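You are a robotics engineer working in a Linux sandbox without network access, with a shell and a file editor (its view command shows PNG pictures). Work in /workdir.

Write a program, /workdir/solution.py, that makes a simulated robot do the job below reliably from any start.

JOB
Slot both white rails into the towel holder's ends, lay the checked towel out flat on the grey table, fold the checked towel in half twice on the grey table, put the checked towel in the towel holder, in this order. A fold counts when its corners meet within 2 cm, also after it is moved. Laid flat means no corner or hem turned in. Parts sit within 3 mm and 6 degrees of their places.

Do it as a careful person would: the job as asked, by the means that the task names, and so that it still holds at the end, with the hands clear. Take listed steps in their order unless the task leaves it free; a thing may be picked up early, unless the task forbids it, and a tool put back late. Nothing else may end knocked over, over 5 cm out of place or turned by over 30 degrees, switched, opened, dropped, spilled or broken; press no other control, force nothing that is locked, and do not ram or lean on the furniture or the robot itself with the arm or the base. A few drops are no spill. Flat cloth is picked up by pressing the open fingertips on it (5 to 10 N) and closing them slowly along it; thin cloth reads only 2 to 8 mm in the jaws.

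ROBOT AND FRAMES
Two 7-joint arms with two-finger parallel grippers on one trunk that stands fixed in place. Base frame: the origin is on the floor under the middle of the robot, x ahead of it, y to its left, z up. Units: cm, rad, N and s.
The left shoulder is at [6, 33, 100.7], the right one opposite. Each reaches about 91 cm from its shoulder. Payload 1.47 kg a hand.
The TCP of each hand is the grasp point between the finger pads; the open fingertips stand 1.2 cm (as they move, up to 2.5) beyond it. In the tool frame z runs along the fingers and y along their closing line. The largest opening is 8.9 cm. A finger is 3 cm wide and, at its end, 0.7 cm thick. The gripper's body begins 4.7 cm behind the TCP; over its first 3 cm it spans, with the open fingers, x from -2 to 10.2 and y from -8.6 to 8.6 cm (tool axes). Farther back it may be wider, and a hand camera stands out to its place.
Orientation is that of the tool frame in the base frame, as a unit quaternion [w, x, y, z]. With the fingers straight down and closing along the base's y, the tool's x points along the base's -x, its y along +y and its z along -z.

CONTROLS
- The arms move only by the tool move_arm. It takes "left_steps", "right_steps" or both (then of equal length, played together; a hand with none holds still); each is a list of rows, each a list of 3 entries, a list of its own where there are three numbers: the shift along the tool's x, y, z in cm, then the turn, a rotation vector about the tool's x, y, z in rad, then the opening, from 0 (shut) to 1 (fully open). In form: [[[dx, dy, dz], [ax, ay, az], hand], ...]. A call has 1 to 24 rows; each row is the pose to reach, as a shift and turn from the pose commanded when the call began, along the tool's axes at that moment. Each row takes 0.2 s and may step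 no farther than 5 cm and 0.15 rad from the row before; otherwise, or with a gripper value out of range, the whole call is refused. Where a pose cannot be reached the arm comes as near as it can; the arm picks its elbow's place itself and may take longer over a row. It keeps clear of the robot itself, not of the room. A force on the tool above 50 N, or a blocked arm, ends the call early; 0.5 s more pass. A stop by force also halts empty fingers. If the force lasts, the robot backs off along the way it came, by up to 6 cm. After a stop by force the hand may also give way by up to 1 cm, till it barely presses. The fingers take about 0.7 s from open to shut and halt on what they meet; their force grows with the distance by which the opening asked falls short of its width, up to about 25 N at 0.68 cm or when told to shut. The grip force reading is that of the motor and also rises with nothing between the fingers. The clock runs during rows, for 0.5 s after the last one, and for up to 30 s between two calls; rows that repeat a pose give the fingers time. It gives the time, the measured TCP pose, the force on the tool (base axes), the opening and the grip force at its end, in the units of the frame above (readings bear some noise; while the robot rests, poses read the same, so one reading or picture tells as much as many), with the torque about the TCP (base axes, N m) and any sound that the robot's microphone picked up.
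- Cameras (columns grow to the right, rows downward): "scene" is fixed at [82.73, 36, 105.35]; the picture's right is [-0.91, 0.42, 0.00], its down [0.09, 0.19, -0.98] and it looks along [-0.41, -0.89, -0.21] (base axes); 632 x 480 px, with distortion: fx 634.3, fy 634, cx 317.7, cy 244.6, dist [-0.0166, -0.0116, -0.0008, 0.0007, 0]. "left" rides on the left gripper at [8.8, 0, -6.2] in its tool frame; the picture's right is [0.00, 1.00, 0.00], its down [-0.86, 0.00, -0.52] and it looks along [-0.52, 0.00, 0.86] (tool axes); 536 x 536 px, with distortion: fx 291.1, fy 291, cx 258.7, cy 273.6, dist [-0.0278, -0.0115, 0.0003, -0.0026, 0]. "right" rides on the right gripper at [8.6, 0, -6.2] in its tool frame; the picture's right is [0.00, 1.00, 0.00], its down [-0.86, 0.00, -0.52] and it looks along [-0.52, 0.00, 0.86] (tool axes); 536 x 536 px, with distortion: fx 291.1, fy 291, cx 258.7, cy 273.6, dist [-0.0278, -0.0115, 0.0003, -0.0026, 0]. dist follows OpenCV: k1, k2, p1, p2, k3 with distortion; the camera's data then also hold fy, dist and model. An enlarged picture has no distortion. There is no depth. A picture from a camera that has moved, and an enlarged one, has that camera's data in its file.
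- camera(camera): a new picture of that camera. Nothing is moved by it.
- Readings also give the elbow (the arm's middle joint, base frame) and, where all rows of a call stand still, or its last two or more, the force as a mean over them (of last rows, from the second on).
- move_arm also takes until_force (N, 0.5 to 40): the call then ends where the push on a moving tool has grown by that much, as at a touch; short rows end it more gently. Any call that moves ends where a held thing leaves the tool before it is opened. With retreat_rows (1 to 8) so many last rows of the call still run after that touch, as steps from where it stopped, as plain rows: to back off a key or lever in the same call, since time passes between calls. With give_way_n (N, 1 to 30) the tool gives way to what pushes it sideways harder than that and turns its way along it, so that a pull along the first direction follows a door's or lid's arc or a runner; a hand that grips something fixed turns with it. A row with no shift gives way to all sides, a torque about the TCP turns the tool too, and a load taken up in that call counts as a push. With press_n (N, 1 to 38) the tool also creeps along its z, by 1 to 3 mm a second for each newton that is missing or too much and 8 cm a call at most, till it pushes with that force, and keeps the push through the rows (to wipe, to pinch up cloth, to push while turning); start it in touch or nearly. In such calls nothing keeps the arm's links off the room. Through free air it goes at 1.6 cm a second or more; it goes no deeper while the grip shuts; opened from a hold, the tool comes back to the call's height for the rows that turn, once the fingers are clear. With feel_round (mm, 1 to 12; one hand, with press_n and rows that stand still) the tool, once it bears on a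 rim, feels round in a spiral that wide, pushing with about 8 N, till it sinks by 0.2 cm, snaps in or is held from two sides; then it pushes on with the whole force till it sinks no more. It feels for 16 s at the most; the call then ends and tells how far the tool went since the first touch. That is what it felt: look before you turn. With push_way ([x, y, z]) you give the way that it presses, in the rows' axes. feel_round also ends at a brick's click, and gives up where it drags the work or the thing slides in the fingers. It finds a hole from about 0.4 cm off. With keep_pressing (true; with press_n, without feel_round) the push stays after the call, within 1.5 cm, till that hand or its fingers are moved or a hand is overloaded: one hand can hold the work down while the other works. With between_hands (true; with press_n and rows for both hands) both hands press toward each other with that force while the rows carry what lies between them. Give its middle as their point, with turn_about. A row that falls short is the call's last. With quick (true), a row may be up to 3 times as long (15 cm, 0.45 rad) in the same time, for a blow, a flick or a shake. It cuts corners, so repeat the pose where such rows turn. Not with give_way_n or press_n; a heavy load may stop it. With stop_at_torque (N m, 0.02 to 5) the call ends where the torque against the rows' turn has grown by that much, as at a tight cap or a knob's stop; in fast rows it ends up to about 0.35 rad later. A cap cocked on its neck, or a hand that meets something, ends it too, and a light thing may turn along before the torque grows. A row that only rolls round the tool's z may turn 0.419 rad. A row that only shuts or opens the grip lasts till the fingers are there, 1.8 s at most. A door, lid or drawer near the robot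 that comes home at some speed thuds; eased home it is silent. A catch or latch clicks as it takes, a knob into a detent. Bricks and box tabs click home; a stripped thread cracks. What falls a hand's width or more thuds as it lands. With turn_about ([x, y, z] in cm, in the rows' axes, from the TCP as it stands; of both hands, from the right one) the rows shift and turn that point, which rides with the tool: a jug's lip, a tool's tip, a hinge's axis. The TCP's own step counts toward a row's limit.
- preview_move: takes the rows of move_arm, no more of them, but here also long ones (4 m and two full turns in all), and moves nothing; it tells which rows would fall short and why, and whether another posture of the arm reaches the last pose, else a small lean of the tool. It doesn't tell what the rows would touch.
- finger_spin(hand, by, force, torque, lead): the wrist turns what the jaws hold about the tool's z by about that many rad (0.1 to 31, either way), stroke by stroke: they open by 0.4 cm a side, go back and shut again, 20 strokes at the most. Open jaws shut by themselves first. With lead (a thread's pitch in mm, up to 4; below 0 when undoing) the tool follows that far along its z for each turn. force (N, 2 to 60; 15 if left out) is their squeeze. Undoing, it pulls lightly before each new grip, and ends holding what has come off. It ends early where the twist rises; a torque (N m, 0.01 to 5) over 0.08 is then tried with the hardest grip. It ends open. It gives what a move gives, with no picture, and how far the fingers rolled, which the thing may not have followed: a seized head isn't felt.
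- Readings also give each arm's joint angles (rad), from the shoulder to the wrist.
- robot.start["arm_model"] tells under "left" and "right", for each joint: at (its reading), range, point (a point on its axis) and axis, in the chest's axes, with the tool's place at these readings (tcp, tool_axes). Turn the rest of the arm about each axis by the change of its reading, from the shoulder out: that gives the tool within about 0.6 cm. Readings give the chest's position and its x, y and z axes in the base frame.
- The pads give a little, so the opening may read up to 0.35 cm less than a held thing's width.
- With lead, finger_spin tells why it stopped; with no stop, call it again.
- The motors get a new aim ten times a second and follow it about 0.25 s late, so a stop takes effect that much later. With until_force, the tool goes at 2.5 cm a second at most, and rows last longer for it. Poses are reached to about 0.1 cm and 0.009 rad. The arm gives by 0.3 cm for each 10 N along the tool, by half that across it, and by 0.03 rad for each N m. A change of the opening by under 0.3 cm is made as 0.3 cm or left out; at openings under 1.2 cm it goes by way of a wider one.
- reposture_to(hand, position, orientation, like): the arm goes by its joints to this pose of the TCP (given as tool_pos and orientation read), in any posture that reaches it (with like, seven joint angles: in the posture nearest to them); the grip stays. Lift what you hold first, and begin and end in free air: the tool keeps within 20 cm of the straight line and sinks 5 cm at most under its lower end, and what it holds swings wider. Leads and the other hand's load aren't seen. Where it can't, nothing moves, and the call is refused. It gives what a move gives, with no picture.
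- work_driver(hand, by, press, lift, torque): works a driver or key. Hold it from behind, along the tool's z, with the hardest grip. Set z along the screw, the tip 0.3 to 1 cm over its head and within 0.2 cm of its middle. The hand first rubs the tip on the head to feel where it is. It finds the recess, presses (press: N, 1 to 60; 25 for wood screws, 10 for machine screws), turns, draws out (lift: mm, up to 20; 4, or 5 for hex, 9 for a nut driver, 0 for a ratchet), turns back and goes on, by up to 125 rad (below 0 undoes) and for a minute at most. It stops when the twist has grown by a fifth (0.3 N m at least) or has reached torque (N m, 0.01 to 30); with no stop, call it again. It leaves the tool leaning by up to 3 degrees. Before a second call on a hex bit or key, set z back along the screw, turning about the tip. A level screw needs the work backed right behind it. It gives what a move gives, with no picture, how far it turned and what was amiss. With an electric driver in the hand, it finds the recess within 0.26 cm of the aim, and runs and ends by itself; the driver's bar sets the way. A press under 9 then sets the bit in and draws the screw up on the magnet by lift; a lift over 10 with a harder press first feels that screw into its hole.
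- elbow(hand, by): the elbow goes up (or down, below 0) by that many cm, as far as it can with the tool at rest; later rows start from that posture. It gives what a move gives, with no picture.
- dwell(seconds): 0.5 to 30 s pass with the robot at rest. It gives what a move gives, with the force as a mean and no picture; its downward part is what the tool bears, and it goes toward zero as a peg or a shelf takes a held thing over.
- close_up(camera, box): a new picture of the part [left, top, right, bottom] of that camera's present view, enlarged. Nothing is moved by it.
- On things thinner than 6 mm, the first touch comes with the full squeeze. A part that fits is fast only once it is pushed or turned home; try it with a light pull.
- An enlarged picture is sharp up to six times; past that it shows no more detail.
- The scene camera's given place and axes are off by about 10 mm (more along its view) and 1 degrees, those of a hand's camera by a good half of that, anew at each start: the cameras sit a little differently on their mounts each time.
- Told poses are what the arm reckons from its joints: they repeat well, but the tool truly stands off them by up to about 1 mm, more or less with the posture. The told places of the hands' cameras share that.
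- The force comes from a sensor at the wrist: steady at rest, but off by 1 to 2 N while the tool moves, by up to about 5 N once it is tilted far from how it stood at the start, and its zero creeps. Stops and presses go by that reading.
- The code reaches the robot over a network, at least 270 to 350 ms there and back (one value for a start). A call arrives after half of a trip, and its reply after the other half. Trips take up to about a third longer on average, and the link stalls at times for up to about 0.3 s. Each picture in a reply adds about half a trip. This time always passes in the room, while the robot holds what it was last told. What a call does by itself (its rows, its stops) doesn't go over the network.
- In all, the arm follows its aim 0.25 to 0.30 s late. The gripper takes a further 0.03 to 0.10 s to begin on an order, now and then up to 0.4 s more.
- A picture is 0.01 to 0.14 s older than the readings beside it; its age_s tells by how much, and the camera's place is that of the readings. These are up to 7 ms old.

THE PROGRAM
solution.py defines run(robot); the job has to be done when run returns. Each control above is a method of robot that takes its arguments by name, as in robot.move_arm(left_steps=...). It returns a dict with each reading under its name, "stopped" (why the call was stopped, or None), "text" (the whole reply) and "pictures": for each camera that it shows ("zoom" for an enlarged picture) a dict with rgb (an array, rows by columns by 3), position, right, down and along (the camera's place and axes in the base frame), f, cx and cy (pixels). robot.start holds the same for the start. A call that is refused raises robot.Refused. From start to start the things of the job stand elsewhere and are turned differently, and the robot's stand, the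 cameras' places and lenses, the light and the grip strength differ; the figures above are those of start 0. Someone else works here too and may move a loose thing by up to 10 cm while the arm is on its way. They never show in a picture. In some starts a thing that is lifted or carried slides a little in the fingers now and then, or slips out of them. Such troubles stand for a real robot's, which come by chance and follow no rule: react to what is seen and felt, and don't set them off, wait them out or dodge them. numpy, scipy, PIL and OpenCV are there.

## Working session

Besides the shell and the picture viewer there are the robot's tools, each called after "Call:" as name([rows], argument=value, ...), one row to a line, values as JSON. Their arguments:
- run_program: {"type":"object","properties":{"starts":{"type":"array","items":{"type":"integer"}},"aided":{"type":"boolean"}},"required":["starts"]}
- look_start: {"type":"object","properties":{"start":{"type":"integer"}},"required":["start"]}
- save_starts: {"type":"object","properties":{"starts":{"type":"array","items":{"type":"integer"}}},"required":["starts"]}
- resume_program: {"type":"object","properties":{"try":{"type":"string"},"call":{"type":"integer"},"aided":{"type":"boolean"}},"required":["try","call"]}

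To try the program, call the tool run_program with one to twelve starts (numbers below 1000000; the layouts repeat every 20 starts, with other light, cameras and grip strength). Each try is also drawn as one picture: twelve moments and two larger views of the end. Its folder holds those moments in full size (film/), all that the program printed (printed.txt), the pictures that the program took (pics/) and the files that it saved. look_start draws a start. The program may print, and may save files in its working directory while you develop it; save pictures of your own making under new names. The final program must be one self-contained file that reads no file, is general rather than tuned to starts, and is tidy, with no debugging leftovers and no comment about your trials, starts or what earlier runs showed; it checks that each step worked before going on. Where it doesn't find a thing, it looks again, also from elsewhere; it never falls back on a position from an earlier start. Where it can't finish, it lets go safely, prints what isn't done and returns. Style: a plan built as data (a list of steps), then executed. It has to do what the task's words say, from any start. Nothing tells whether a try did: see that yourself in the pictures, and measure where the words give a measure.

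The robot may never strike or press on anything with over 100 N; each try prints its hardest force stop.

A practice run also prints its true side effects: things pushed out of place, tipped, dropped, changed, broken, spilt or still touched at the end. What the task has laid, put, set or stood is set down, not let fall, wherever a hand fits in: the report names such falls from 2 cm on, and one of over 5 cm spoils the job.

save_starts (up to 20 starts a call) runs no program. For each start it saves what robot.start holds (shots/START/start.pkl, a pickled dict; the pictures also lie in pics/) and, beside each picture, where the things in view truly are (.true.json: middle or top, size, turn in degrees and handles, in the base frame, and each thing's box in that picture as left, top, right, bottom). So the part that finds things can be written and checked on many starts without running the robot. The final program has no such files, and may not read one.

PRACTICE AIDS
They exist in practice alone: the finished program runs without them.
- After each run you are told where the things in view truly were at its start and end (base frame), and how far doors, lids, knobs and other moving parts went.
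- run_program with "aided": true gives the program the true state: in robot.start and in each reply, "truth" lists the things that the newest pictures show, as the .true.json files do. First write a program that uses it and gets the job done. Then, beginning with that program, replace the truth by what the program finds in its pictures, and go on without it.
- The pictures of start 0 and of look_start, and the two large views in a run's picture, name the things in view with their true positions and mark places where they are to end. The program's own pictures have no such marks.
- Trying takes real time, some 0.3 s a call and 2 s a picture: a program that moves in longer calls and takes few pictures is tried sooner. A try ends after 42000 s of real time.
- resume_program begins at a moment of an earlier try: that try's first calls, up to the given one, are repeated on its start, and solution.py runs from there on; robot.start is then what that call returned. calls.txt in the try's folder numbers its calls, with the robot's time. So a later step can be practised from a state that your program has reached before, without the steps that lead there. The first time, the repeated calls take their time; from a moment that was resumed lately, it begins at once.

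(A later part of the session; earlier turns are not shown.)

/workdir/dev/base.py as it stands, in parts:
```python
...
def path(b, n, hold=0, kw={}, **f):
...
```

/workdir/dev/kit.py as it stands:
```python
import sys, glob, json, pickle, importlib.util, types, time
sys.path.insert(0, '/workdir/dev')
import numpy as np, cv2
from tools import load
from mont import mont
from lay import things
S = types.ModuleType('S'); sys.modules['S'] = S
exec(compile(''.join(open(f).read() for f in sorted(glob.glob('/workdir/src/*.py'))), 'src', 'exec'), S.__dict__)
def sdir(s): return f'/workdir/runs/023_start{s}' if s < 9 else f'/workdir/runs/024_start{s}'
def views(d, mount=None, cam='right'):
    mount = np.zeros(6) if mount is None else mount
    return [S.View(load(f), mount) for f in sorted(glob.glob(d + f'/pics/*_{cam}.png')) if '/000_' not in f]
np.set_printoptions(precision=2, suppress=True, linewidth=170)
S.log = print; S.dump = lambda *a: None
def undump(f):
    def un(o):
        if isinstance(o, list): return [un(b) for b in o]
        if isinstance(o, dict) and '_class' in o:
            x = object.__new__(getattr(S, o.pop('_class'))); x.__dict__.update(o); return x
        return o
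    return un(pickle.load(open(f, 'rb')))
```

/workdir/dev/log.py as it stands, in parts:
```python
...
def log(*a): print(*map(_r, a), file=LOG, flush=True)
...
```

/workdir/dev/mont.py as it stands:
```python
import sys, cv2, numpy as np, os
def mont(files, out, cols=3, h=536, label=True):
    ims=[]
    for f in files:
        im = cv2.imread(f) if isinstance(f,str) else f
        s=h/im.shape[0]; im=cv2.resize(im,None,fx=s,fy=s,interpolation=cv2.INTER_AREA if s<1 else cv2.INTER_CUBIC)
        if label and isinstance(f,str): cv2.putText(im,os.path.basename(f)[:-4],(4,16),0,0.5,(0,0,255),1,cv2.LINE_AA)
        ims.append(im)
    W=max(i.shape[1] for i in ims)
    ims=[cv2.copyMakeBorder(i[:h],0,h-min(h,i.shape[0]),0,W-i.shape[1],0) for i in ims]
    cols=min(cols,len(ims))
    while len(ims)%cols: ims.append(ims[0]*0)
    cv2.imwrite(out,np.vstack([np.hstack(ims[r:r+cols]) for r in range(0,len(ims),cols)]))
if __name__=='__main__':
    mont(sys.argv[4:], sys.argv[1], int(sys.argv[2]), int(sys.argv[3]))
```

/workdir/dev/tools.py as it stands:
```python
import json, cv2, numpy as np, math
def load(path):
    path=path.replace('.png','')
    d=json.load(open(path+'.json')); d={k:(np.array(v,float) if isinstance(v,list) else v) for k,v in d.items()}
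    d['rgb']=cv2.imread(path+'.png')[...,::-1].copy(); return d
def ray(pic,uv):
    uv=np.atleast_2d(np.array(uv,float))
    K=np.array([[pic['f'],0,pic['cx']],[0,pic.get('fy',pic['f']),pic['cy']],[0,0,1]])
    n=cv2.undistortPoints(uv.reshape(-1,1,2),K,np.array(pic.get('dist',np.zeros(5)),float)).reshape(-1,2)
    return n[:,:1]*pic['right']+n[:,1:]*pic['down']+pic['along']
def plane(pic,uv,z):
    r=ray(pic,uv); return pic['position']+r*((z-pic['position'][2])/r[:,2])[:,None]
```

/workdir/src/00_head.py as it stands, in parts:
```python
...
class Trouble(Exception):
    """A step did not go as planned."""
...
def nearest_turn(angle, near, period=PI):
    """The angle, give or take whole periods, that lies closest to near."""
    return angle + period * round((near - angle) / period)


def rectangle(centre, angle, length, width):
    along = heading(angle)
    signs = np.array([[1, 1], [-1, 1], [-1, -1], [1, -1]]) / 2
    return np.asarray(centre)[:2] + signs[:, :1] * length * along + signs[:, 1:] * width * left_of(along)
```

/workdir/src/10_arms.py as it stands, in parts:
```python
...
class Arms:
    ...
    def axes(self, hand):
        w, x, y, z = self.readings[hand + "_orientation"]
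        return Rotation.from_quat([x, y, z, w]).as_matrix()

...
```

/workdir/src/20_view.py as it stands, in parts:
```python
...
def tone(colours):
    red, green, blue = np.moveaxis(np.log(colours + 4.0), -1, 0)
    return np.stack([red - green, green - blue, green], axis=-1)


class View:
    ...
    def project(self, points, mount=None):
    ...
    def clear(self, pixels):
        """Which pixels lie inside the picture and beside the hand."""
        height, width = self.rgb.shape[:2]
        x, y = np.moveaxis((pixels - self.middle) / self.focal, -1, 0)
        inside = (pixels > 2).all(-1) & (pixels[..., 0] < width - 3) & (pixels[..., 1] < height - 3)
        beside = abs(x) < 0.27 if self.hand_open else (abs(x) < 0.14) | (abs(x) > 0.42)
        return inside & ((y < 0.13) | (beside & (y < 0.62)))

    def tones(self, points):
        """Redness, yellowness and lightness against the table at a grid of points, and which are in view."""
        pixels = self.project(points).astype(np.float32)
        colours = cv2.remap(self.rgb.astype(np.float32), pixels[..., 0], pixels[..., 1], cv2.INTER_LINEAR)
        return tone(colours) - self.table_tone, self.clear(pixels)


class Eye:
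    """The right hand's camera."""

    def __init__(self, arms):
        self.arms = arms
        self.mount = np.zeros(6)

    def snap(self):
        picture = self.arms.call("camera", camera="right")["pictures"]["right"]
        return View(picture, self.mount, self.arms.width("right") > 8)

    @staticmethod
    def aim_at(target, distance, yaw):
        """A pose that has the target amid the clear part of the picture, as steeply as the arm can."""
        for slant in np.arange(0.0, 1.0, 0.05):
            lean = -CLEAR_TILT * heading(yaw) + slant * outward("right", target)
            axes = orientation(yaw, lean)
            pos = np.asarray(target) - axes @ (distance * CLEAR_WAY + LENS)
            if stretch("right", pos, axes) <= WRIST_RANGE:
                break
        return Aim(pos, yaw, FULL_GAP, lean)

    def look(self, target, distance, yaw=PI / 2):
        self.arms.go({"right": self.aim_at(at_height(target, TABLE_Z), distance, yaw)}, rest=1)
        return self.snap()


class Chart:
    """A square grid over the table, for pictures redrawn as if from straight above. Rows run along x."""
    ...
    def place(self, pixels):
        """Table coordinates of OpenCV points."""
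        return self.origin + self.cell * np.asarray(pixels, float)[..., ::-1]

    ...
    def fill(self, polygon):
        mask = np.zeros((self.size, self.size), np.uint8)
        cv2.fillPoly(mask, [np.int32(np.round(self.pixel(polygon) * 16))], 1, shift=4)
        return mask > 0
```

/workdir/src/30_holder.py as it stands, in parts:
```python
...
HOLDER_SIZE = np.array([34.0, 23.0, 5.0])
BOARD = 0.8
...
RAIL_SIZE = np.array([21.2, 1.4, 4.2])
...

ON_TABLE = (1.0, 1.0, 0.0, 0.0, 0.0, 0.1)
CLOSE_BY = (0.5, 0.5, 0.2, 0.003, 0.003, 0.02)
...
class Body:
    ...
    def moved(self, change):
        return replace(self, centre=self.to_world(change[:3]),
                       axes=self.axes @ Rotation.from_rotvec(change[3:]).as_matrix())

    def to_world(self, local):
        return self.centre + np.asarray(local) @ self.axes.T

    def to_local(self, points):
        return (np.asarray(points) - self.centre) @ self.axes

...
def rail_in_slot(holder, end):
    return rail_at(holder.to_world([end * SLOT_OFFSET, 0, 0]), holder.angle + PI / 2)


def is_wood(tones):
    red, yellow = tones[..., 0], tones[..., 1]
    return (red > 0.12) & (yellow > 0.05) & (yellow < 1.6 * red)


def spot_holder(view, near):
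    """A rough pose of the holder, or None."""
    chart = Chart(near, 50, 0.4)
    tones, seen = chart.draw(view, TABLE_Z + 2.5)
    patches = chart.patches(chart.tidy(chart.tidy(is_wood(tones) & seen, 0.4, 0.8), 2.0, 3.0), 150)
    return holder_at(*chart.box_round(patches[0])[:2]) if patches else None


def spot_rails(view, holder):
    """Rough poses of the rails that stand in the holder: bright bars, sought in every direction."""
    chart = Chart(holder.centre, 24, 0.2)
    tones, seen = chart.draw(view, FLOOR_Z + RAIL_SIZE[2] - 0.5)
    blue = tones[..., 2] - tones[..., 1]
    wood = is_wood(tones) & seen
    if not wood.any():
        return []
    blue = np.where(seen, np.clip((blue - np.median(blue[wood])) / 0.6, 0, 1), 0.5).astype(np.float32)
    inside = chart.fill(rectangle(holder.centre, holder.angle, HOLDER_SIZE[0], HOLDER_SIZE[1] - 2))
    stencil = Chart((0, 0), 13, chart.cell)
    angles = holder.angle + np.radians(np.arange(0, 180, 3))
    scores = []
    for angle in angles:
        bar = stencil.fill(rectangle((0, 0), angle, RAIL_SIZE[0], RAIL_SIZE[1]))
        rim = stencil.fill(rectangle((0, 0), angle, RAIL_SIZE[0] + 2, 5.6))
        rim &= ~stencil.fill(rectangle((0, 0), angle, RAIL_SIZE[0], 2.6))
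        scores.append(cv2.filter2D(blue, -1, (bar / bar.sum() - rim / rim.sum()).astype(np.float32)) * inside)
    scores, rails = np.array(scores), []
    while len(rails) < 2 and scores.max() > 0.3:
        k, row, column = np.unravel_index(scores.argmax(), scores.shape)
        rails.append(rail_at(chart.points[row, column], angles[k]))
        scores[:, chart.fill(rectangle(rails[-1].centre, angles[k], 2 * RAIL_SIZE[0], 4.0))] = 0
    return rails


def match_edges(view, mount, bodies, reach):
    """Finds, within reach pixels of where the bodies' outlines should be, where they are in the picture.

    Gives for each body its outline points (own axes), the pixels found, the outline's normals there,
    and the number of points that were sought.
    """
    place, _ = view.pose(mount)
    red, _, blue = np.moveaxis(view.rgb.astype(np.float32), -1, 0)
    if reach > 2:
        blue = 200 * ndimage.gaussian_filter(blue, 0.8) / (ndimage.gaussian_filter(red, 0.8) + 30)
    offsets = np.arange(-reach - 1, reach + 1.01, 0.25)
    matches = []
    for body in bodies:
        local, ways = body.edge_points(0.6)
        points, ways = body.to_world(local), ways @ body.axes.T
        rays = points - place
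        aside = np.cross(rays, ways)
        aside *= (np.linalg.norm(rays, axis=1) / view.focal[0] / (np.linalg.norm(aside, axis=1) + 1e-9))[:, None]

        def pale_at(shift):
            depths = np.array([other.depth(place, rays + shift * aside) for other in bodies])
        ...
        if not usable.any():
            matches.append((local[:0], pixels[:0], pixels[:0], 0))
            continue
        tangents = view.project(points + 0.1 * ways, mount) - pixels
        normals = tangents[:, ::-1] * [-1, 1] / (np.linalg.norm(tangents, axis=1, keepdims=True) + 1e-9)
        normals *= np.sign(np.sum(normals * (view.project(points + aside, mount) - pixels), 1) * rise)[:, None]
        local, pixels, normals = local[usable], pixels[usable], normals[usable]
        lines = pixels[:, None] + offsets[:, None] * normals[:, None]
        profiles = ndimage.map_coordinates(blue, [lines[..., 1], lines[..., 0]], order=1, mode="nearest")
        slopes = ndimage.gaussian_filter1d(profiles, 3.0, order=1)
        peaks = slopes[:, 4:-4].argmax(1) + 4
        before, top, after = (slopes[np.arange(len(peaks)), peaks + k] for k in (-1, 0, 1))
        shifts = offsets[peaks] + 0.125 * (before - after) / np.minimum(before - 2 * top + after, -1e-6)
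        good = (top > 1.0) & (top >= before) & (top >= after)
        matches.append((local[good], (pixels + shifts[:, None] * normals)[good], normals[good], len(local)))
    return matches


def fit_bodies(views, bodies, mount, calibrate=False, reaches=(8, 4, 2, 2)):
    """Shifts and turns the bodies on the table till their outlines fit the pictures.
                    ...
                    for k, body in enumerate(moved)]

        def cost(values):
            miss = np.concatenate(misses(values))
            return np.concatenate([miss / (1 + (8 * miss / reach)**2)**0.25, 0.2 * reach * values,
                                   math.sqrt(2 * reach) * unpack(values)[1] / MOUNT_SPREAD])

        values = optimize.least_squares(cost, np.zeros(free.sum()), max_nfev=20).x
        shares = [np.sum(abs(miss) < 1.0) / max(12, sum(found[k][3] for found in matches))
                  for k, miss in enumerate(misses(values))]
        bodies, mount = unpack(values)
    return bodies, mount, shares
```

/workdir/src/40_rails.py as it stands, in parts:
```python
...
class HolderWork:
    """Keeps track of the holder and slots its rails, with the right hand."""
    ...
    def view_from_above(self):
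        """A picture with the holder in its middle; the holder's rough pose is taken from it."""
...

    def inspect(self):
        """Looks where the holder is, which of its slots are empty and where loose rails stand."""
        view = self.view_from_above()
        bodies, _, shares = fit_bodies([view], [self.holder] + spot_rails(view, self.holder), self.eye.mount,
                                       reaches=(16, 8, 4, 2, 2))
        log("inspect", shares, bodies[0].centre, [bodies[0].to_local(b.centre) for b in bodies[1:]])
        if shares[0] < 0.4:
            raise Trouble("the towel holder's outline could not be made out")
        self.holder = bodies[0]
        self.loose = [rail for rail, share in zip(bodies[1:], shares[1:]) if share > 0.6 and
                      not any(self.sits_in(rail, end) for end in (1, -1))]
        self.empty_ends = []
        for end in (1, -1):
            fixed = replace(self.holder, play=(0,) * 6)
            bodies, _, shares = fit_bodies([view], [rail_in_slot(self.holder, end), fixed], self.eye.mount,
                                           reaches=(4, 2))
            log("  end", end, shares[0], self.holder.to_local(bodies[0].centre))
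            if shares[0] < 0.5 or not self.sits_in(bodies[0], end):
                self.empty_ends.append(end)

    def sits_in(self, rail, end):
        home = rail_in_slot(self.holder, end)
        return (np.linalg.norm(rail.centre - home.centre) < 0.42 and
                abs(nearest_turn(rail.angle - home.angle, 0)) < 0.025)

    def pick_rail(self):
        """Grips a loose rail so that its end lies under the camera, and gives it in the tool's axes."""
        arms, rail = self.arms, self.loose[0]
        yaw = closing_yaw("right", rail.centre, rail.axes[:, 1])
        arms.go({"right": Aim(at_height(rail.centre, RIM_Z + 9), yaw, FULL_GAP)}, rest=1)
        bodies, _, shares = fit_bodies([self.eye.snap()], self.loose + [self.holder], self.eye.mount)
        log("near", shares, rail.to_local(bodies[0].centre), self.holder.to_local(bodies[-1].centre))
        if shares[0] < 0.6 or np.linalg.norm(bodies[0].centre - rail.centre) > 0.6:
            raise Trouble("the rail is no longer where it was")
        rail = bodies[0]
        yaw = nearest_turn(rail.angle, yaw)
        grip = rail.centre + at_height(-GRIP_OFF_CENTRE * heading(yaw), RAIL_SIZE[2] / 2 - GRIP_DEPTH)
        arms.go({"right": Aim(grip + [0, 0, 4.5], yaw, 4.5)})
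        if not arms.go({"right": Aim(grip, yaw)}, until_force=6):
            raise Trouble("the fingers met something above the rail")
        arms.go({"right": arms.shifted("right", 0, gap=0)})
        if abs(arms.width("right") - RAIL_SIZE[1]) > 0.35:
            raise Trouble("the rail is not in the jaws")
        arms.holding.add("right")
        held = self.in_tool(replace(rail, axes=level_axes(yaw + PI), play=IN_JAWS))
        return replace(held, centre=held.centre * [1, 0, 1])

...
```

Call:
run_program(starts=[4,10,2,12])

```text
start 4: the program crashed; ended at 66 s after 32 calls; force stops 0; side effects: none; picture: runs/026_start4/film.png
truly, at the start (base frame, cm): towel holder middle [43.1, -46.6, 76.5], turned 74.0 degrees; white rail middle [42.1, -50.1, 76.9], turned 164.0 degrees; white rail middle [44.1, -43.1, 76.9], turned 164.0 degrees; checked towel middle [46.0, -5.1, 76.3], its own corners [[36.2, -6.8, 74.1], [42.9, -14.6, 74.9], [59.2, 3.3, 74.1], [40.2, -8.6, 78.7]], 18% lying open; grey table top [58.5, -18.0, 74.0], turned 90.0 degrees; towel holder top [43.1, -46.6, 74.8], turned 74.0 degrees; teal t-shirt middle [60.6, -76.8, 77.6], its own corners (two of the hem, then the upper outer ends) [[62.0, -85.0, 74.6], [60.2, -78.1, 74.5], [71.0, -72.1, 74.5], [53.2, -82.5, 74.5]], the middle of its top edge [63.1, -69.0, 75.0], 19% lying open
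truly, at the end (base frame, cm): towel holder middle [43.0, -46.6, 76.5], turned 74.0 degrees; white rail middle [58.0, -50.9, 76.9], turned 74.0 degrees; white rail middle [44.0, -43.2, 76.9], turned 164.0 degrees; checked towel middle [46.0, -5.1, 76.3], its own corners [[36.2, -6.8, 74.1], [42.9, -14.6, 74.9], [59.2, 3.3, 74.1], [40.2, -8.6, 78.7]], 18% lying open; grey table top [58.5, -18.0, 74.0], turned 90.0 degrees; towel holder top [43.0, -46.6, 74.8], turned 74.0 degrees; teal t-shirt middle [60.6, -76.8, 77.6], its own corners (two of the hem, then the upper outer ends) [[62.0, -85.0, 74.6], [60.2, -78.1, 74.5], [71.0, -72.1, 74.5], [53.2, -82.5, 74.5]], the middle of its top edge [63.1, -69.0, 75.0], 19% lying open; laundry tub middle [61.5, -77.6, 78.2], turned -90.0 degrees
Traceback (most recent call last):
  File "solution.py", line 765, in run
    work.slot_rail()
    ~~~~~~~~~~~~~~^^
  File "solution.py", line 727, in slot_rail
    held = self.pick_rail()
  File "solution.py", line 676, in pick_rail
    raise Trouble("the rail is no longer where it was")
<run_path>.Trouble: the rail is no longer where it was

start 10: the program crashed; ended at 45 s after 22 calls; force stops 0; side effects: holder rail1 is still touched; picture: runs/026_start10/film.png
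truly, at the start (base frame, cm): towel holder middle [56.8, -55.3, 76.5], turned -102.0 degrees; white rail middle [57.5, -51.8, 76.9], turned -12.0 degrees; white rail middle [56.0, -58.8, 76.9], turned -12.0 degrees; checked towel middle [51.0, -20.1, 76.3], its own corners [[41.2, -21.8, 74.1], [47.9, -29.6, 74.9], [64.2, -11.7, 74.1], [45.2, -23.6, 78.7]], 18% lying open; grey table top [63.5, -33.0, 74.0], turned 90.0 degrees; towel holder top [56.8, -55.3, 74.8], turned -102.0 degrees
truly, at the end (base frame, cm): towel holder middle [56.8, -55.3, 76.5], turned -102.0 degrees; white rail middle [57.5, -51.8, 76.9], turned -12.0 degrees; white rail middle [69.6, -58.2, 81.7], turned -102.0 degrees; checked towel middle [51.0, -20.1, 76.3], its own corners [[41.2, -21.8, 74.1], [47.9, -29.6, 74.9], [64.2, -11.7, 74.1], [45.2, -23.6, 78.7]], 18% lying open; grey table top [63.5, -33.0, 74.0], turned 90.0 degrees; towel holder top [56.8, -55.3, 74.8], turned -102.0 degrees
Traceback (most recent call last):
  File "solution.py", line 765, in run
    work.slot_rail()
    ~~~~~~~~~~~~~~^^
  File "solution.py", line 731, in slot_rail
    held = self.measure(held)
  File "solution.py", line 721, in measure
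    raise Trouble("the rail and its slot could not be made out")
<run_path>.Trouble: the rail and its slot could not be made out

start 2: the program crashed; ended at 74 s after 36 calls; force stops 0; side effects: none; picture: runs/026_start2/film.png
truly, at the start (base frame, cm): towel holder middle [44.4, -49.7, 76.5], turned 161.0 degrees; white rail middle [47.8, -50.8, 76.9], turned -109.0 degrees; white rail middle [40.9, -48.6, 76.9], turned -109.0 degrees; checked towel middle [51.0, -15.1, 76.3], its own corners [[41.2, -16.8, 74.1], [47.9, -24.6, 74.9], [64.2, -6.7, 74.1], [45.2, -18.6, 78.7]], 18% lying open; grey table top [63.5, -28.0, 74.0], turned 90.0 degrees; towel holder top [44.4, -49.7, 74.8], turned 161.0 degrees; laundry tub middle [73.4, 18.7, 78.2], turned -100.0 degrees
truly, at the end (base frame, cm): towel holder middle [44.4, -49.7, 76.5], turned 161.0 degrees; white rail middle [49.3, -35.0, 76.9], turned -19.0 degrees; white rail middle [40.5, -53.8, 76.9], turned -71.0 degrees; checked towel middle [51.0, -15.1, 76.3], its own corners [[41.2, -16.8, 74.1], [47.9, -24.6, 74.9], [64.2, -6.7, 74.1], [45.2, -18.6, 78.7]], 18% lying open; grey table top [63.5, -28.0, 74.0], turned 90.0 degrees; towel holder top [44.4, -49.7, 74.8], turned 161.0 degrees; teal t-shirt middle [65.6, -86.8, 77.6], its own corners (two of the hem, then the upper outer ends) [[67.0, -95.0, 74.6], [65.2, -88.1, 74.5], [76.0, -82.1, 74.5], [58.2, -92.5, 74.5]], the middle of its top edge [68.1, -79.0, 75.0], 19% lying open; laundry tub middle [66.5, -87.6, 78.2], turned -90.0 degrees
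Traceback (most recent call last):
  File "solution.py", line 765, in run
    work.slot_rail()
    ~~~~~~~~~~~~~~^^
  File "solution.py", line 729, in slot_rail
    arms.go({"right": arms.shifted("right", lift)}, {"right": self.over_slot(held, end, 0.6, inward=2.5)},
    ~~~~~~~^^^^^^^^^^^^^^^^^^^^^^^^^^^^^^^^^^^^^^^^^^^^^^^^^^^^^^^^^^^^^^^^^^^^^^^^^^^^^^^^^^^^^^^^^^^^^^^
  File "solution.py", line 238, in go
    return self.play(frames + frames[-1:] * rest, **options)
           ~~~~~~~~~^^^^^^^^^^^^^^^^^^^^^^^^^^^^^^^^^^^^^^^^
  File "solution.py", line 222, in play
    raise Slipped(stopped)
<run_path>.Slipped: stopped in row 10 (right hand): the held thing left the tool; the commanded pose is now the measured one

start 12: the program crashed; ended at 63 s after 30 calls; force stops 0; side effects: none; picture: runs/026_start12/film.png
truly, at the start (base frame, cm): towel holder middle [48.4, -33.4, 76.5], turned 101.0 degrees; white rail middle [49.1, -36.9, 76.9], turned -169.0 degrees; white rail middle [47.8, -29.8, 76.9], turned -169.0 degrees; checked towel middle [56.0, -0.1, 76.3], its own corners [[46.2, -1.8, 74.1], [52.9, -9.6, 74.9], [69.2, 8.3, 74.1], [50.2, -3.6, 78.7]], 18% lying open; grey table top [68.5, -13.0, 74.0], turned 90.0 degrees; towel holder top [48.4, -33.4, 74.8], turned 101.0 degrees
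truly, at the end (base frame, cm): towel holder middle [48.4, -33.5, 76.5], turned 101.0 degrees; white rail middle [49.0, -37.0, 76.9], turned -169.0 degrees; white rail middle [63.7, -30.6, 76.9], turned 101.0 degrees; checked towel middle [56.0, -0.1, 76.3], its own corners [[46.2, -1.8, 74.1], [52.9, -9.6, 74.9], [69.2, 8.3, 74.1], [50.2, -3.6, 78.7]], 18% lying open; grey table top [68.5, -13.0, 74.0], turned 90.0 degrees; towel holder top [48.4, -33.5, 74.8], turned 101.0 degrees
Traceback (most recent call last):
  File "solution.py", line 765, in run
    work.slot_rail()
    ~~~~~~~~~~~~~~^^
  File "solution.py", line 727, in slot_rail
    held = self.pick_rail()
  File "solution.py", line 670, in pick_rail
    arms, rail = self.arms, self.loose[0]
                            ~~~~~~~~~~^^^
IndexError: list index out of range
```

```bash
cd /workdir; for s in 4 10 2 12; do cat runs/026_start$s/log.txt | cut -c1-230; echo; done; python3 dev/mont.py tmp/m.png 4 450 $(ls runs/026_start4/pics/*_right.png | tail -4) $(ls runs/026_start10/pics/*_right.png | tail -1) $(ls runs/026_start12/pics/*_right.png | tail -3)
```

```text
calibrated [ 0.01 -0.01  0.01 -0.13  0.28 -0.84] [0.83, 0.91, 0.86] [ 43.06 -46.47  74.  ] -15.99
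inspect [0.84, 0.91, 0.47] [ 43.05 -46.44  74.  ] [array([ 0.06, -3.58,  2.9 ]), array([0.07, 3.72, 2.9 ])]
  end 1 0.18 [15.71  0.09  2.9 ]
  end -1 0.11 [-14.98  -0.26   2.9 ]
near [1.0, 0.96] [-0.01  0.01  0.  ] [ 0.03 -0.01  0.  ]
held [0.86, 0.71] [-0.06 -0.01 -0.07] [ 0.   -0.41  0.34] [-0.03 -0.1   0.07] [0.05 0.17 0.37]
in True [ 0.07  0.01 -0.04] [ 0.4  0.  -0.5] [-0.08, 0.01, -0.22]
home False [-0.01  0.01 -0.14] [0.  0.3 0.3] 0], [0.0, 1.0, 0.0], [0.0, 0.0, 1.0]]|stopped in row 13 (right hand): the force on the tool changed by as much as was asked; the commanded pose now lies on the row's line, as far along 
inspect [0.78, 0.36, 0.89] [ 42.96 -46.51  74.  ] [array([0.07, 3.75, 2.9 ]), array([15.65, -0.59,  2.9 ])]
  end 1 0.81 [15.64  0.    2.9 ]
  end -1 0.02 [-15.4    0.02   2.9 ]
near [1.0, 0.62] [ 0.63 -0.01  0.  ] [-0.   -0.04  0.  ]

calibrated [ 0.01  0.   -0.01  0.4  -0.49  0.04] [0.85, 0.96, 0.91] [ 56.76 -55.31  74.  ] -11.83
inspect [0.8, 0.82, 0.9] [ 56.79 -55.31  74.  ] [array([-0.03, -3.59,  2.9 ]), array([-0.04,  3.62,  2.9 ])]
  end 1 0.09 [15.74 -0.08  2.9 ]
  end -1 0.15 [-15.77   0.04   2.9 ]
near [1.0, 0.87, 0.64] [ 0.01 -0.01  0.  ] [-0.01 -0.07  0.  ]
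held [0.72, 0.36] [ 0.13 -0.11 -0.07] [ 0.   -0.19 -0.61] [-0.11  0.12  0.07] [ 0.3  -0.25 -0.29]

calibrated [ 0.   -0.01 -0.01 -0.46 -0.27 -0.12] [0.79, 1.0, 0.99] [ 44.34 -49.77  74.  ] 71.39
inspect [0.74, 0.99, 0.97] [ 44.33 -49.75  74.  ] [array([ 0.02, -3.65,  2.9 ]), array([0.03, 3.55, 2.9 ])]
  end 1 0.13 [15.67 -0.33  2.9 ]
  end -1 0.12 [-15.78  -0.01   2.9 ]
near [1.0, 0.9, 0.84] [ 0.01 -0.    0.  ] [-0.05  0.03  0.  ]
held [0.83, 0.87] [ 0.03  0.   -0.23] [ 0.   -0.46 -0.06] [-0.01  0.08  0.02] [ 0.16 -0.   -0.18]
in True [0.06 0.03 0.03] [-0.2  0.  -1. ] [0.0, -0.04, 0.01]
home False [ 0.01 -0.04 -0.2 ] [-0.3 -0.2  0.6] 0], [0.0, 1.0, 0.0], [0.0, 0.0, 1.0]]|stopped in row 13 (right hand): the force on the tool changed by as much as was asked; the commanded pose now lies on the row's line, as far alo
inspect [0.73, 0.97, 1.0] [ 44.33 -49.73  74.  ] [array([0.05, 3.51, 2.9 ]), array([17.4 , -0.05,  2.9 ])]
  end 1 0.84 [15.65 -0.05  2.9 ]
  end -1 0.14 [-15.75  -0.01   2.9 ]
near [1.0, 0.56, 0.98] [ 0.02 -0.02  0.  ] [-0.22 -0.04  0.  ]

calibrated [ 0.   -0.    0.    0.4  -0.58 -0.36] [0.87, 0.94, 0.94] [ 48.62 -33.46  74.  ] 10.69
inspect [0.94, 0.59, 0.94] [ 48.61 -33.46  74.  ] [array([ 0.04, -3.67,  2.9 ]), array([0.02, 3.6 , 2.9 ])]
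  end 1 0.11 [15.68  0.16  2.9 ]
  end -1 0.09 [-15.73   0.83   2.9 ]
near [1.0, 0.92] [-0.02 -0.04  0.  ] [ 0.07 -0.01  0.  ]
held [0.71, 0.78] [-0.13  0.11 -0.22] [ 0.   -0.49 -0.2 ] [-0.15 -0.05  0.07] [ 0.44 -0.36  0.38]
in False [ 0.04 -0.07  0.22] [-0.1  0.  -0.8] [-0.01, -0.03, 0.01]
home True [ 0.03  0.01 -0.33] [-0.8  1.   2.8] .02, -34.51, 121.79]|right joints allow a turn about the tool's z of: [2.269, -5.061]|chest position: [-0.01, 0.0, 100.69]|chest axes: [[1.0, 0.0, 0.0001], [0.0, 1.0, -0.0001], [-0.00
inspect [0.91, 0.6, 0.81] [ 48.6  -33.51  74.  ] [array([ 0.03, -3.65,  2.9 ]), array([15.68,  0.03,  2.9 ])]
  end 1 0.81 [15.68  0.03  2.9 ]
  end -1 0.07 [-15.46   0.01   2.9 ]
```

View /workdir/tmp/m.png

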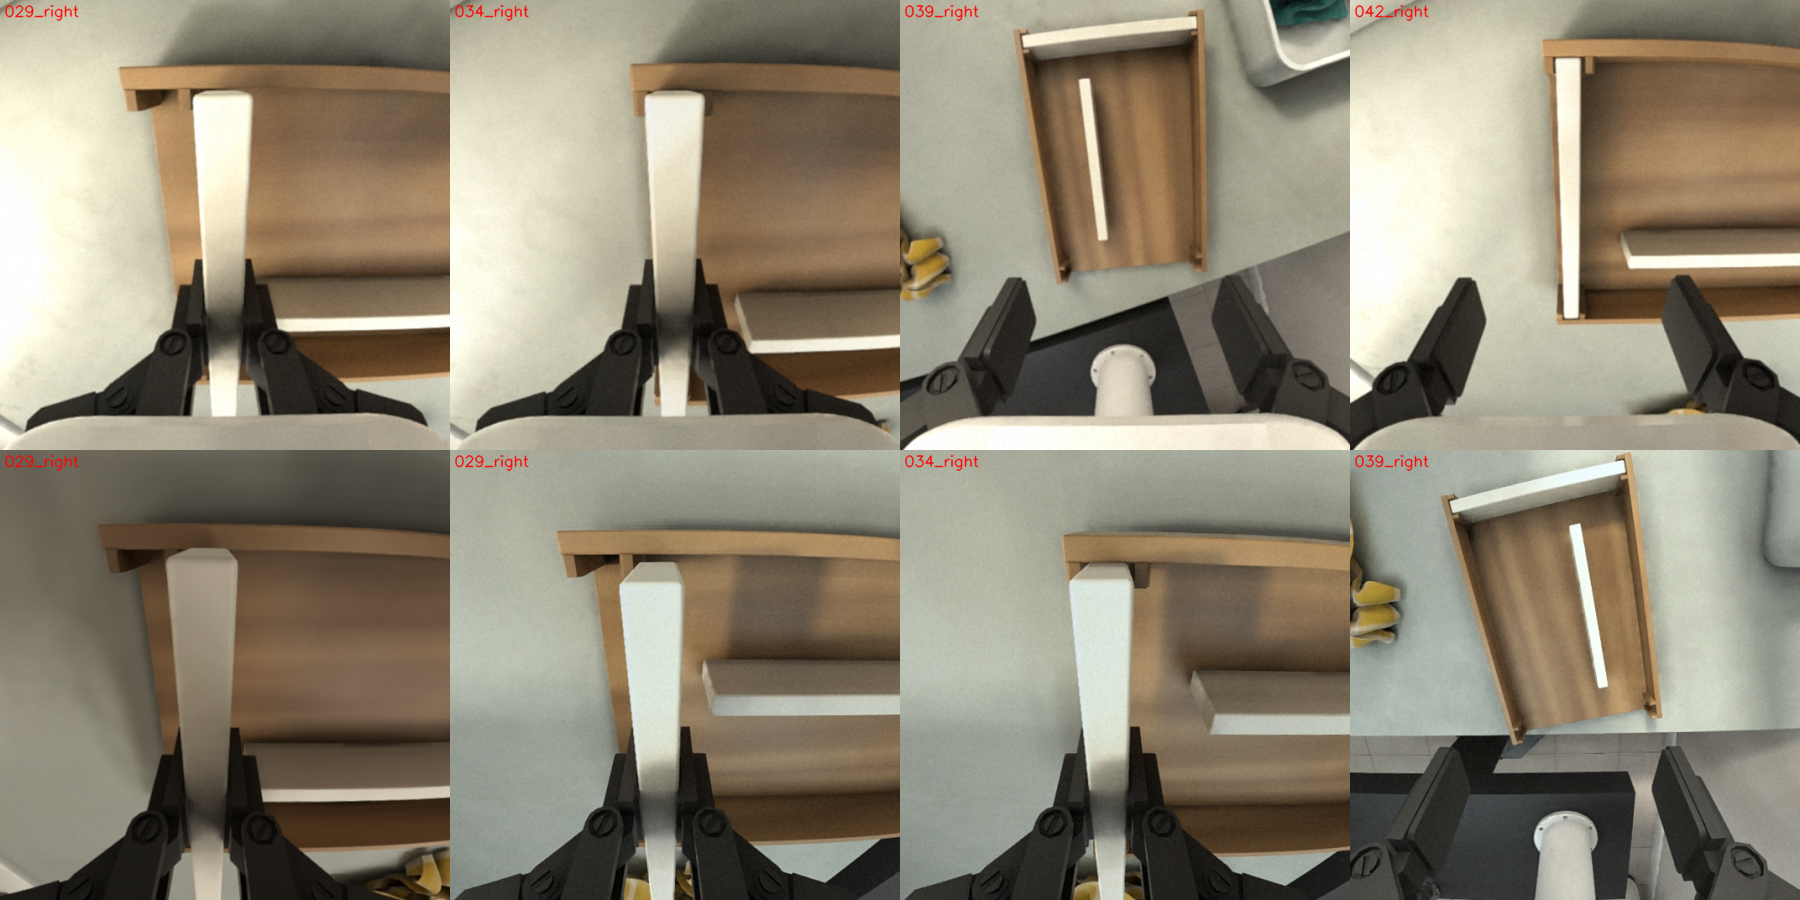

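```bash
cd /workdir; python3 - <<'E'
p='src/30_holder.py'; s=open(p).read()
a=s.index("    red, _, blue = np.moveaxis(view.rgb"); b=s.index("    matches = []\n")
s=s[:a]+'''    offsets = np.arange(-reach - 2, reach + 2.01, 0.25)
'''+s[b:]
a=s.index("        profiles = ndimage.map_coordinates"); b=s.index("        matches.append((local[good]")
s=s[:a]+'''        shifts, good = find_steps(view.colours(lines), reach > 2)
'''+s[b:]
s=s.replace("(pixels + shifts[:, None] * normals)[good]","(pixels + (offsets[0] + 0.25 * shifts[:, None]) * normals)[good]")
s=s.replace('''def match_edges(''','''def paleness(colours):
    return colours[..., 2] / (colours[..., 0] + 30)


def find_steps(colours, by_hue):
    """Where each row of colours steps from dark or wooden to pale, and whether it does."""
    if by_hue:
        profiles = 200 * paleness(ndimage.gaussian_filter1d(colours, 3.0, axis=1))
    else:
        change = colours[:, -6:].mean(1) - colours[:, :6].mean(1)
        profiles = np.einsum("ijk,ik->ij", colours, change) / (np.linalg.norm(change, axis=1, keepdims=True) + 1)
        profiles *= (paleness(colours[:, -6:].mean(1)) > paleness(colours[:, :6].mean(1)) + 0.06)[:, None]
    slopes = ndimage.gaussian_filter1d(profiles, 3.0, order=1)
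    peaks = slopes[:, 8:-8].argmax(1) + 8
    before, top, after = (slopes[np.arange(len(peaks)), peaks + k] for k in (-1, 0, 1))
    return (peaks + 0.5 * (before - after) / np.minimum(before - 2 * top + after, -1e-6),
            (top > 0.8) & (top >= before) & (top >= after))


def match_edges(''')
s=s.replace("abs(miss) < 1.0","abs(miss) < 1.4")
open(p,'w').write(s)
p='src/20_view.py'; s=open(p).read()
s=s.replace('''    def tones(self, points):''','''    def colours(self, pixels):
        pixels = pixels.astype(np.float32)
        return cv2.remap(self.rgb.astype(np.float32), pixels[..., 0], pixels[..., 1], cv2.INTER_LINEAR,
                         borderMode=cv2.BORDER_REPLICATE)

    def tones(self, points):''')
a=s.index("        pixels = self.project(points).astype"); b=s.index("\n\nclass Eye")
s=s[:a]+'''        pixels = self.project(points)
        return tone(self.colours(pixels)) - self.table_tone, self.clear(pixels)
'''+s[b:]
open(p,'w').write(s)
p='src/40_rails.py'; s=open(p).read()
a=s.index("    def inspect"); b=s.index("    def pick_rail")
s=s[:a]+'''    def inspect(self):
        """Looks where the holder is, which of its slots are empty and where loose rails stand."""
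        self.read(self.view_from_above())

    def read(self, view):
        bodies, _, shares = fit_bodies([view], [self.holder] + spot_rails(view, self.holder), self.eye.mount,
                                       reaches=(16, 8, 4, 2, 2))
        log("inspect", shares, bodies[0].centre, [bodies[0].to_local(b.centre) for b in bodies[1:]])
        if shares[0] < 0.4:
            raise Trouble("the towel holder's outline could not be made out")
        self.holder = bodies[0]
        filled = [end for end in (1, -1) if self.is_seated(view, end)]
        self.empty_ends = [end for end in (1, -1) if end not in filled]
        self.loose = [rail for rail, share in zip(bodies[1:], shares[1:]) if share > 0.35 and all(
            np.linalg.norm(rail.centre - rail_in_slot(self.holder, end).centre) > 3 for end in filled)]

    def is_seated(self, view, end):
        """Whether a rail is down in this slot: its inner face shows pale, and its outline is in place."""
        home = rail_in_slot(self.holder, end)
        face = [[(along, end * RAIL_SIZE[1] / 2, up) for along in range(-9, 10)] for up in (-1.2, 0, 1.2)]
        covered = 1 - is_wood(view.tones(home.to_world(face))[0]).mean()
        bodies, _, shares = fit_bodies([view], [home, replace(self.holder, play=(0,) * 6)], self.eye.mount,
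                                       reaches=(4, 2))
        log("  end", end, covered, shares[0], home.to_local(bodies[0].centre), math.degrees(bodies[0].angle - home.angle))
        return (covered > 0.8 and shares[0] > 0.5 and np.linalg.norm(bodies[0].centre - home.centre) < 0.4 and
                abs(bodies[0].angle - home.angle) < 0.025)

'''+s[b:]
s=s.replace("abs(bodies[0].angle - home.angle) < 0.025","abs(nearest_turn(bodies[0].angle - home.angle, 0)) < 0.025")
s=s.replace("if shares[0] < 0.6 or np.linalg.norm(bodies[0].centre - rail.centre) > 0.6:","if shares[0] < 0.5 or np.linalg.norm(bodies[0].centre - rail.centre) > 0.9:")
open(p,'w').write(s)
E
cat > dev/t6.py <<'E'
from kit import *
for f in sorted(glob.glob('/workdir/runs/026_*/dump*held.pkl')):
    v, rail, holder = undump(f)
    B, _, sh = S.fit_bodies([v], [rail, holder], v.mount, reaches=(40, 20, 10, 5, 2, 2))
    print(f[14:25], np.array(sh), rail.to_local(B[0].centre), np.degrees(S.Rotation.from_matrix(rail.axes.T @ B[0].axes).as_rotvec()), holder.to_local(B[1].centre), np.degrees(S.Rotation.from_matrix(holder.axes.T @ B[1].axes).as_rotvec()))
    m = v.mount
    d = os.path.dirname(f); V = views(d, m)
    w = S.HolderWork(None, types.SimpleNamespace(mount=m))
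    for v in V[5:]:
        if v.stated_place[2] > 108:
            w.holder = S.spot_holder(v, holder.centre); w.read(v); print('   ->', w.empty_ends, len(w.loose))
E
sed -i 's/^import sys, glob/import os, sys, glob/' dev/kit.py; cd dev; python3 t6.py
```

```text
026_start10 [0.78 0.96] [ 0.14 -0.1  -0.07] [ 0.   -0.24 -0.66] [-0.12  0.04 -0.03] [ 0.38 -0.41  0.01]
inspect [np.float64(0.967741935483871), np.float64(0.7444444444444445), np.float64(0.9111111111111111)] [ 56.79 -55.28  74.  ] [array([-0.03, -3.63,  2.9 ]), array([-0.04,  3.59,  2.9 ])]
  end 1 0.0 0.021739130434782608 [-0.31 -0.06  0.  ] 2.1814999942110664
  end -1 0.0 0.14814814814814814 [0.09 0.15 0.  ] 0.373678260503653
   -> [1, -1] 2
026_start12 [0.8  0.98] [-0.13  0.12 -0.25] [ 0.   -0.56 -0.23] [-0.12  0.05  0.12] [ 0.28 -0.18  0.  ]
inspect [np.float64(0.9772727272727273), np.float64(0.6), np.float64(0.9333333333333333)] [ 48.61 -33.47  74.  ] [array([ 0.03, -3.63,  2.9 ]), array([0.02, 3.61, 2.9 ])]
  end 1 0.0 0.14035087719298245 [ 0.2  -0.16  0.  ] -1.1356703552598753
  end -1 0.0 0.043478260869565216 [-0.15 -0.14  0.  ] -1.8029792443106574
   -> [1, -1] 2
inspect [np.float64(0.8908045977011494), np.float64(0.6222222222222222), np.float64(0.8888888888888888)] [ 46.62 -33.89  74.  ] [array([ 2.05, -3.63,  2.9 ]), array([-15.7 ,  -0.23,   2.9 ])]
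  end 1 0.01754385964912286 0.0 [-0.13  0.21  0.  ] 3.21052958232316
  end -1 1.0 0.8695652173913043 [-0.23  0.09  0.  ] -0.003911137506530155
   -> [1] 1
026_start2/ [0.92 1.  ] [ 0.03  0.01 -0.22] [ 0.   -0.45 -0.07] [-0.05 -0.01  0.02] [ 0.25 -0.16  0.06]
inspect [np.float64(0.9612068965517241), np.float64(0.9777777777777777), np.float64(0.9777777777777777)] [ 44.37 -49.76  74.  ] [array([ 0.02, -3.62,  2.9 ]), array([0.03, 3.58, 2.9 ])]
  end 1 0.0 0.15217391304347827 [-0.32 -0.07  0.  ] 2.283813637058537
  end -1 0.0 0.13043478260869565 [0.34 0.08 0.  ] 2.5439463961142437
   -> [1, -1] 2
inspect [np.float64(0.9574468085106383), np.float64(0.9666666666666667), np.float64(1.0)] [ 44.41 -49.75  74.  ] [array([0.04, 3.59, 2.9 ]), array([17.38, -0.01,  2.9 ])]
  end 1 0.03508771929824561 0.9122807017543859 [ 0.06 -0.04  0.  ] -0.3551746353511952
  end -1 0.0 0.14035087719298245 [0.01 0.15 0.  ] -0.024535756414721954
   -> [1, -1] 2
026_start4/ [0.86 0.98] [-0.06 -0.01 -0.05] [ 0.   -0.41  0.34] [ 0.01 -0.03  0.05] [-0.08  0.27  0.12]
inspect [np.float64(0.9813953488372092), np.float64(0.8222222222222222), np.float64(0.5555555555555556)] [ 43.05 -46.41  74.  ] [array([ 0.06, -3.61,  2.9 ]), array([0.07, 3.6 , 2.9 ])]
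  end 1 0.0 0.19298245614035087 [-0.15 -0.17  0.  ] 1.0311720115495255
  end -1 0.0 0.0 [-0.33 -0.62  0.  ] -2.0463120247031363
   -> [1, -1] 2
inspect [np.float64(0.9824561403508771), np.float64(0.5666666666666667), np.float64(0.9361702127659575)] [ 42.98 -46.48  74.  ] [array([0.05, 3.65, 2.9 ]), array([15.64, -0.63,  2.9 ])]
  end 1 1.0 0.9122807017543859 [-0.03 -0.04  0.  ] 0.20313704286651077
  end -1 0.0 0.09090909090909091 [-0.07 -0.49  0.  ] 0.9056641566800006
   -> [-1] 1
```

```bash
cd /workdir; python3 - <<'E'
p='src/30_holder.py'; s=open(p).read()
s=s.replace('''def spot_rails(view, holder):
    """Rough poses of the rails that stand in the holder: bright bars, sought in every direction."""''','''def locate_holder(view, rough):
    """The holder fitted to a picture, and the share of its outline found.

    A slotted rail hides the end of the floor, so the lengthwise place is first taken from the walls' tops.
    """
    holder = fit_bodies([view], [rough], view.mount, reaches=(16, 8))[0][0]
    along = np.arange(-22, 22.01, 0.1)
    tops = [[(x, side * (HOLDER_SIZE[1] - BOARD) / 2, HOLDER_SIZE[2]) for x in along] for side in (1, -1)]
    tones, seen = view.tones(holder.to_world(tops))
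    wooden = np.where(seen, np.clip(tones[..., 0] / 0.1 - 1, -1, 1), 0).sum(0)
    shift = max(np.arange(-3.5, 3.51, 0.1), key=lambda x: wooden[abs(along - x) < HOLDER_SIZE[0] / 2].sum())
    bodies, _, shares = fit_bodies([view], [holder.moved([shift, 0, 0, 0, 0, 0])], view.mount, reaches=(4, 2, 2))
    return bodies[0], shares[0]


def is_seated(view, holder, end):
    """Whether a rail is down in this slot: its inner face shows pale, and its outline is in place."""
    home = rail_in_slot(holder, end)
    face = np.array([[(along, end * RAIL_SIZE[1] / 2, up) for along in range(-9, 10)] for up in (-1.2, 0, 1.2)])
    floor = [[(x, y, BOARD) for x in range(-14, 15, 2)] for y in range(-9, 10, 2)]
    face_hue, floor_hue = (paleness(view.colours(view.project(points)))
                           for points in (home.to_world(face), holder.to_world(floor)))
    covered = np.mean(face_hue > np.percentile(floor_hue, 30) + 0.1)
    bodies, _, shares = fit_bodies([view], [home, replace(holder, play=FIXED)], view.mount, reaches=(4, 2))
    log("  end", end, covered, np.median(face_hue), np.percentile(floor_hue, 30), shares[0], home.to_local(bodies[0].centre), math.degrees(bodies[0].angle - home.angle))
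    return (covered > 0.8 and shares[0] > 0.5 and np.linalg.norm(bodies[0].centre - home.centre) < 0.4 and
            abs(nearest_turn(bodies[0].angle - home.angle, 0)) < 0.025)


def spot_rails(view, holder, filled=()):
    """Rough poses of the loose rails that stand in the holder: bright bars, sought in every direction."""''')
s=s.replace('''    stencil = Chart((0, 0), 13, chart.cell)''','''    for end in filled:
        inside &= ~chart.fill(rectangle(rail_in_slot(holder, end).centre, holder.angle, 5, HOLDER_SIZE[1]))
    stencil = Chart((0, 0), 13, chart.cell)''')
s=s.replace("while len(rails) < 2 and","while len(rails) + len(filled) < 2 and")
s=s.replace("ON_TABLE = (","FIXED = (0.0,) * 6\nON_TABLE = (")
open(p,'w').write(s)
p='src/40_rails.py'; s=open(p).read()
a=s.index("    def read("); b=s.index("    def pick_rail")
s=s[:a]+'''    def read(self, view):
        self.holder, share = locate_holder(view, self.holder)
        if share < 0.4:
            raise Trouble("the towel holder's outline could not be made out")
        filled = [end for end in (1, -1) if is_seated(view, self.holder, end)]
        self.empty_ends = [end for end in (1, -1) if end not in filled]
        bodies = [self.holder] + spot_rails(view, self.holder, filled)
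        bodies, _, shares = fit_bodies([view], bodies, view.mount, reaches=(6, 3, 2))
        log("inspect", shares, bodies[0].centre, [bodies[0].to_local(b.centre) for b in bodies[1:]])
        self.loose = [rail for rail, share in zip(bodies[1:], shares[1:]) if share > 0.35]

'''+s[b:]
open(p,'w').write(s)
E
sed -i "s/^S.log = print;/def _r(a): return round(float(a), 2) if isinstance(a, float) else [_r(b) for b in a] if isinstance(a, (list, tuple)) else a\nS.log = lambda *a: print(*map(_r, a));/" dev/kit.py; cd dev; python3 t6.py
```

```text
026_start10 [0.78 0.96] [ 0.14 -0.1  -0.07] [ 0.   -0.24 -0.66] [-0.12  0.04 -0.03] [ 0.38 -0.41  0.01]
  end 1 0.0 0.41269964 0.41438523 0.02 [-0.31 -0.05  0.  ] 2.19
  end -1 0.16 0.47533575 0.41438523 0.15 [0.09 0.14 0.  ] 0.37
inspect [0.97, 0.74, 0.9] [ 56.79 -55.28  74.  ] [array([-0.03, -3.62,  2.9 ]), array([-0.04,  3.59,  2.9 ])]
   -> [1, -1] 2
026_start12 [0.8  0.98] [-0.13  0.12 -0.25] [ 0.   -0.56 -0.23] [-0.12  0.05  0.12] [ 0.28 -0.18  0.  ]
  end 1 0.0 0.49048477 0.47456577 0.14 [ 0.21 -0.16  0.  ] -1.14
  end -1 0.0 0.50664973 0.47456577 0.04 [-0.15 -0.14  0.  ] -1.8
inspect [0.98, 0.6, 0.93] [ 48.61 -33.47  74.  ] [array([ 0.03, -3.64,  2.9 ]), array([0.02, 3.61, 2.9 ])]
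   -> [1, -1] 2
  end 1 1.0 0.70853436 0.4696003 0.82 [ 0.02 -0.07  0.  ] 0.17
  end -1 0.0 0.5171639 0.4696003 0.02 [0.29 0.07 0.  ] 0.33
inspect [0.76, 0.63] [ 48.61 -33.52  74.  ] [array([ 0.03, -3.63,  2.9 ])]
   -> [-1] 1
026_start2/ [0.92 1.  ] [ 0.03  0.01 -0.22] [ 0.   -0.45 -0.07] [-0.05 -0.01  0.02] [ 0.25 -0.16  0.06]
  end 1 0.0 0.49757794 0.44751942 0.15 [-0.32 -0.07  0.  ] 2.29
  end -1 0.0 0.45128858 0.44751942 0.13 [0.34 0.08 0.  ] 2.54
inspect [0.97, 0.98, 0.98] [ 44.37 -49.76  74.  ] [array([ 0.02, -3.62,  2.9 ]), array([0.03, 3.58, 2.9 ])]
   -> [1, -1] 2
  end 1 0.91 0.5900391 0.46043175 0.91 [ 0.06 -0.04  0.  ] -0.35
  end -1 0.0 0.46319607 0.46043175 0.14 [0.01 0.15 0.  ] -0.02
inspect [0.78, 0.96] [ 44.41 -49.75  74.  ] [array([0.04, 3.59, 2.9 ])]
   -> [-1] 1
026_start4/ [0.86 0.98] [-0.06 -0.01 -0.05] [ 0.   -0.41  0.34] [ 0.01 -0.03  0.05] [-0.08  0.27  0.12]
  end 1 0.0 0.4723266 0.4273555 0.19 [-0.15 -0.17  0.  ] 1.03
  end -1 0.0 0.43876895 0.4273555 0.0 [-0.33 -0.62  0.  ] -2.05
inspect [0.97, 0.73, 0.54] [ 43.06 -46.41  74.  ] [array([ 0.05, -3.61,  2.9 ]), array([0.06, 3.61, 2.9 ])]
   -> [1, -1] 2
  end 1 1.0 0.63294506 0.42298344 0.91 [-0.01 -0.09  0.  ] 0.24
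  end -1 0.0 0.46273825 0.42298344 0.07 [-0.17 -0.48  0.  ] 0.07
inspect [0.79, 0.57] [ 42.94 -46.46  74.  ] [array([0.1 , 3.66, 2.9 ])]
   -> [-1] 1
```

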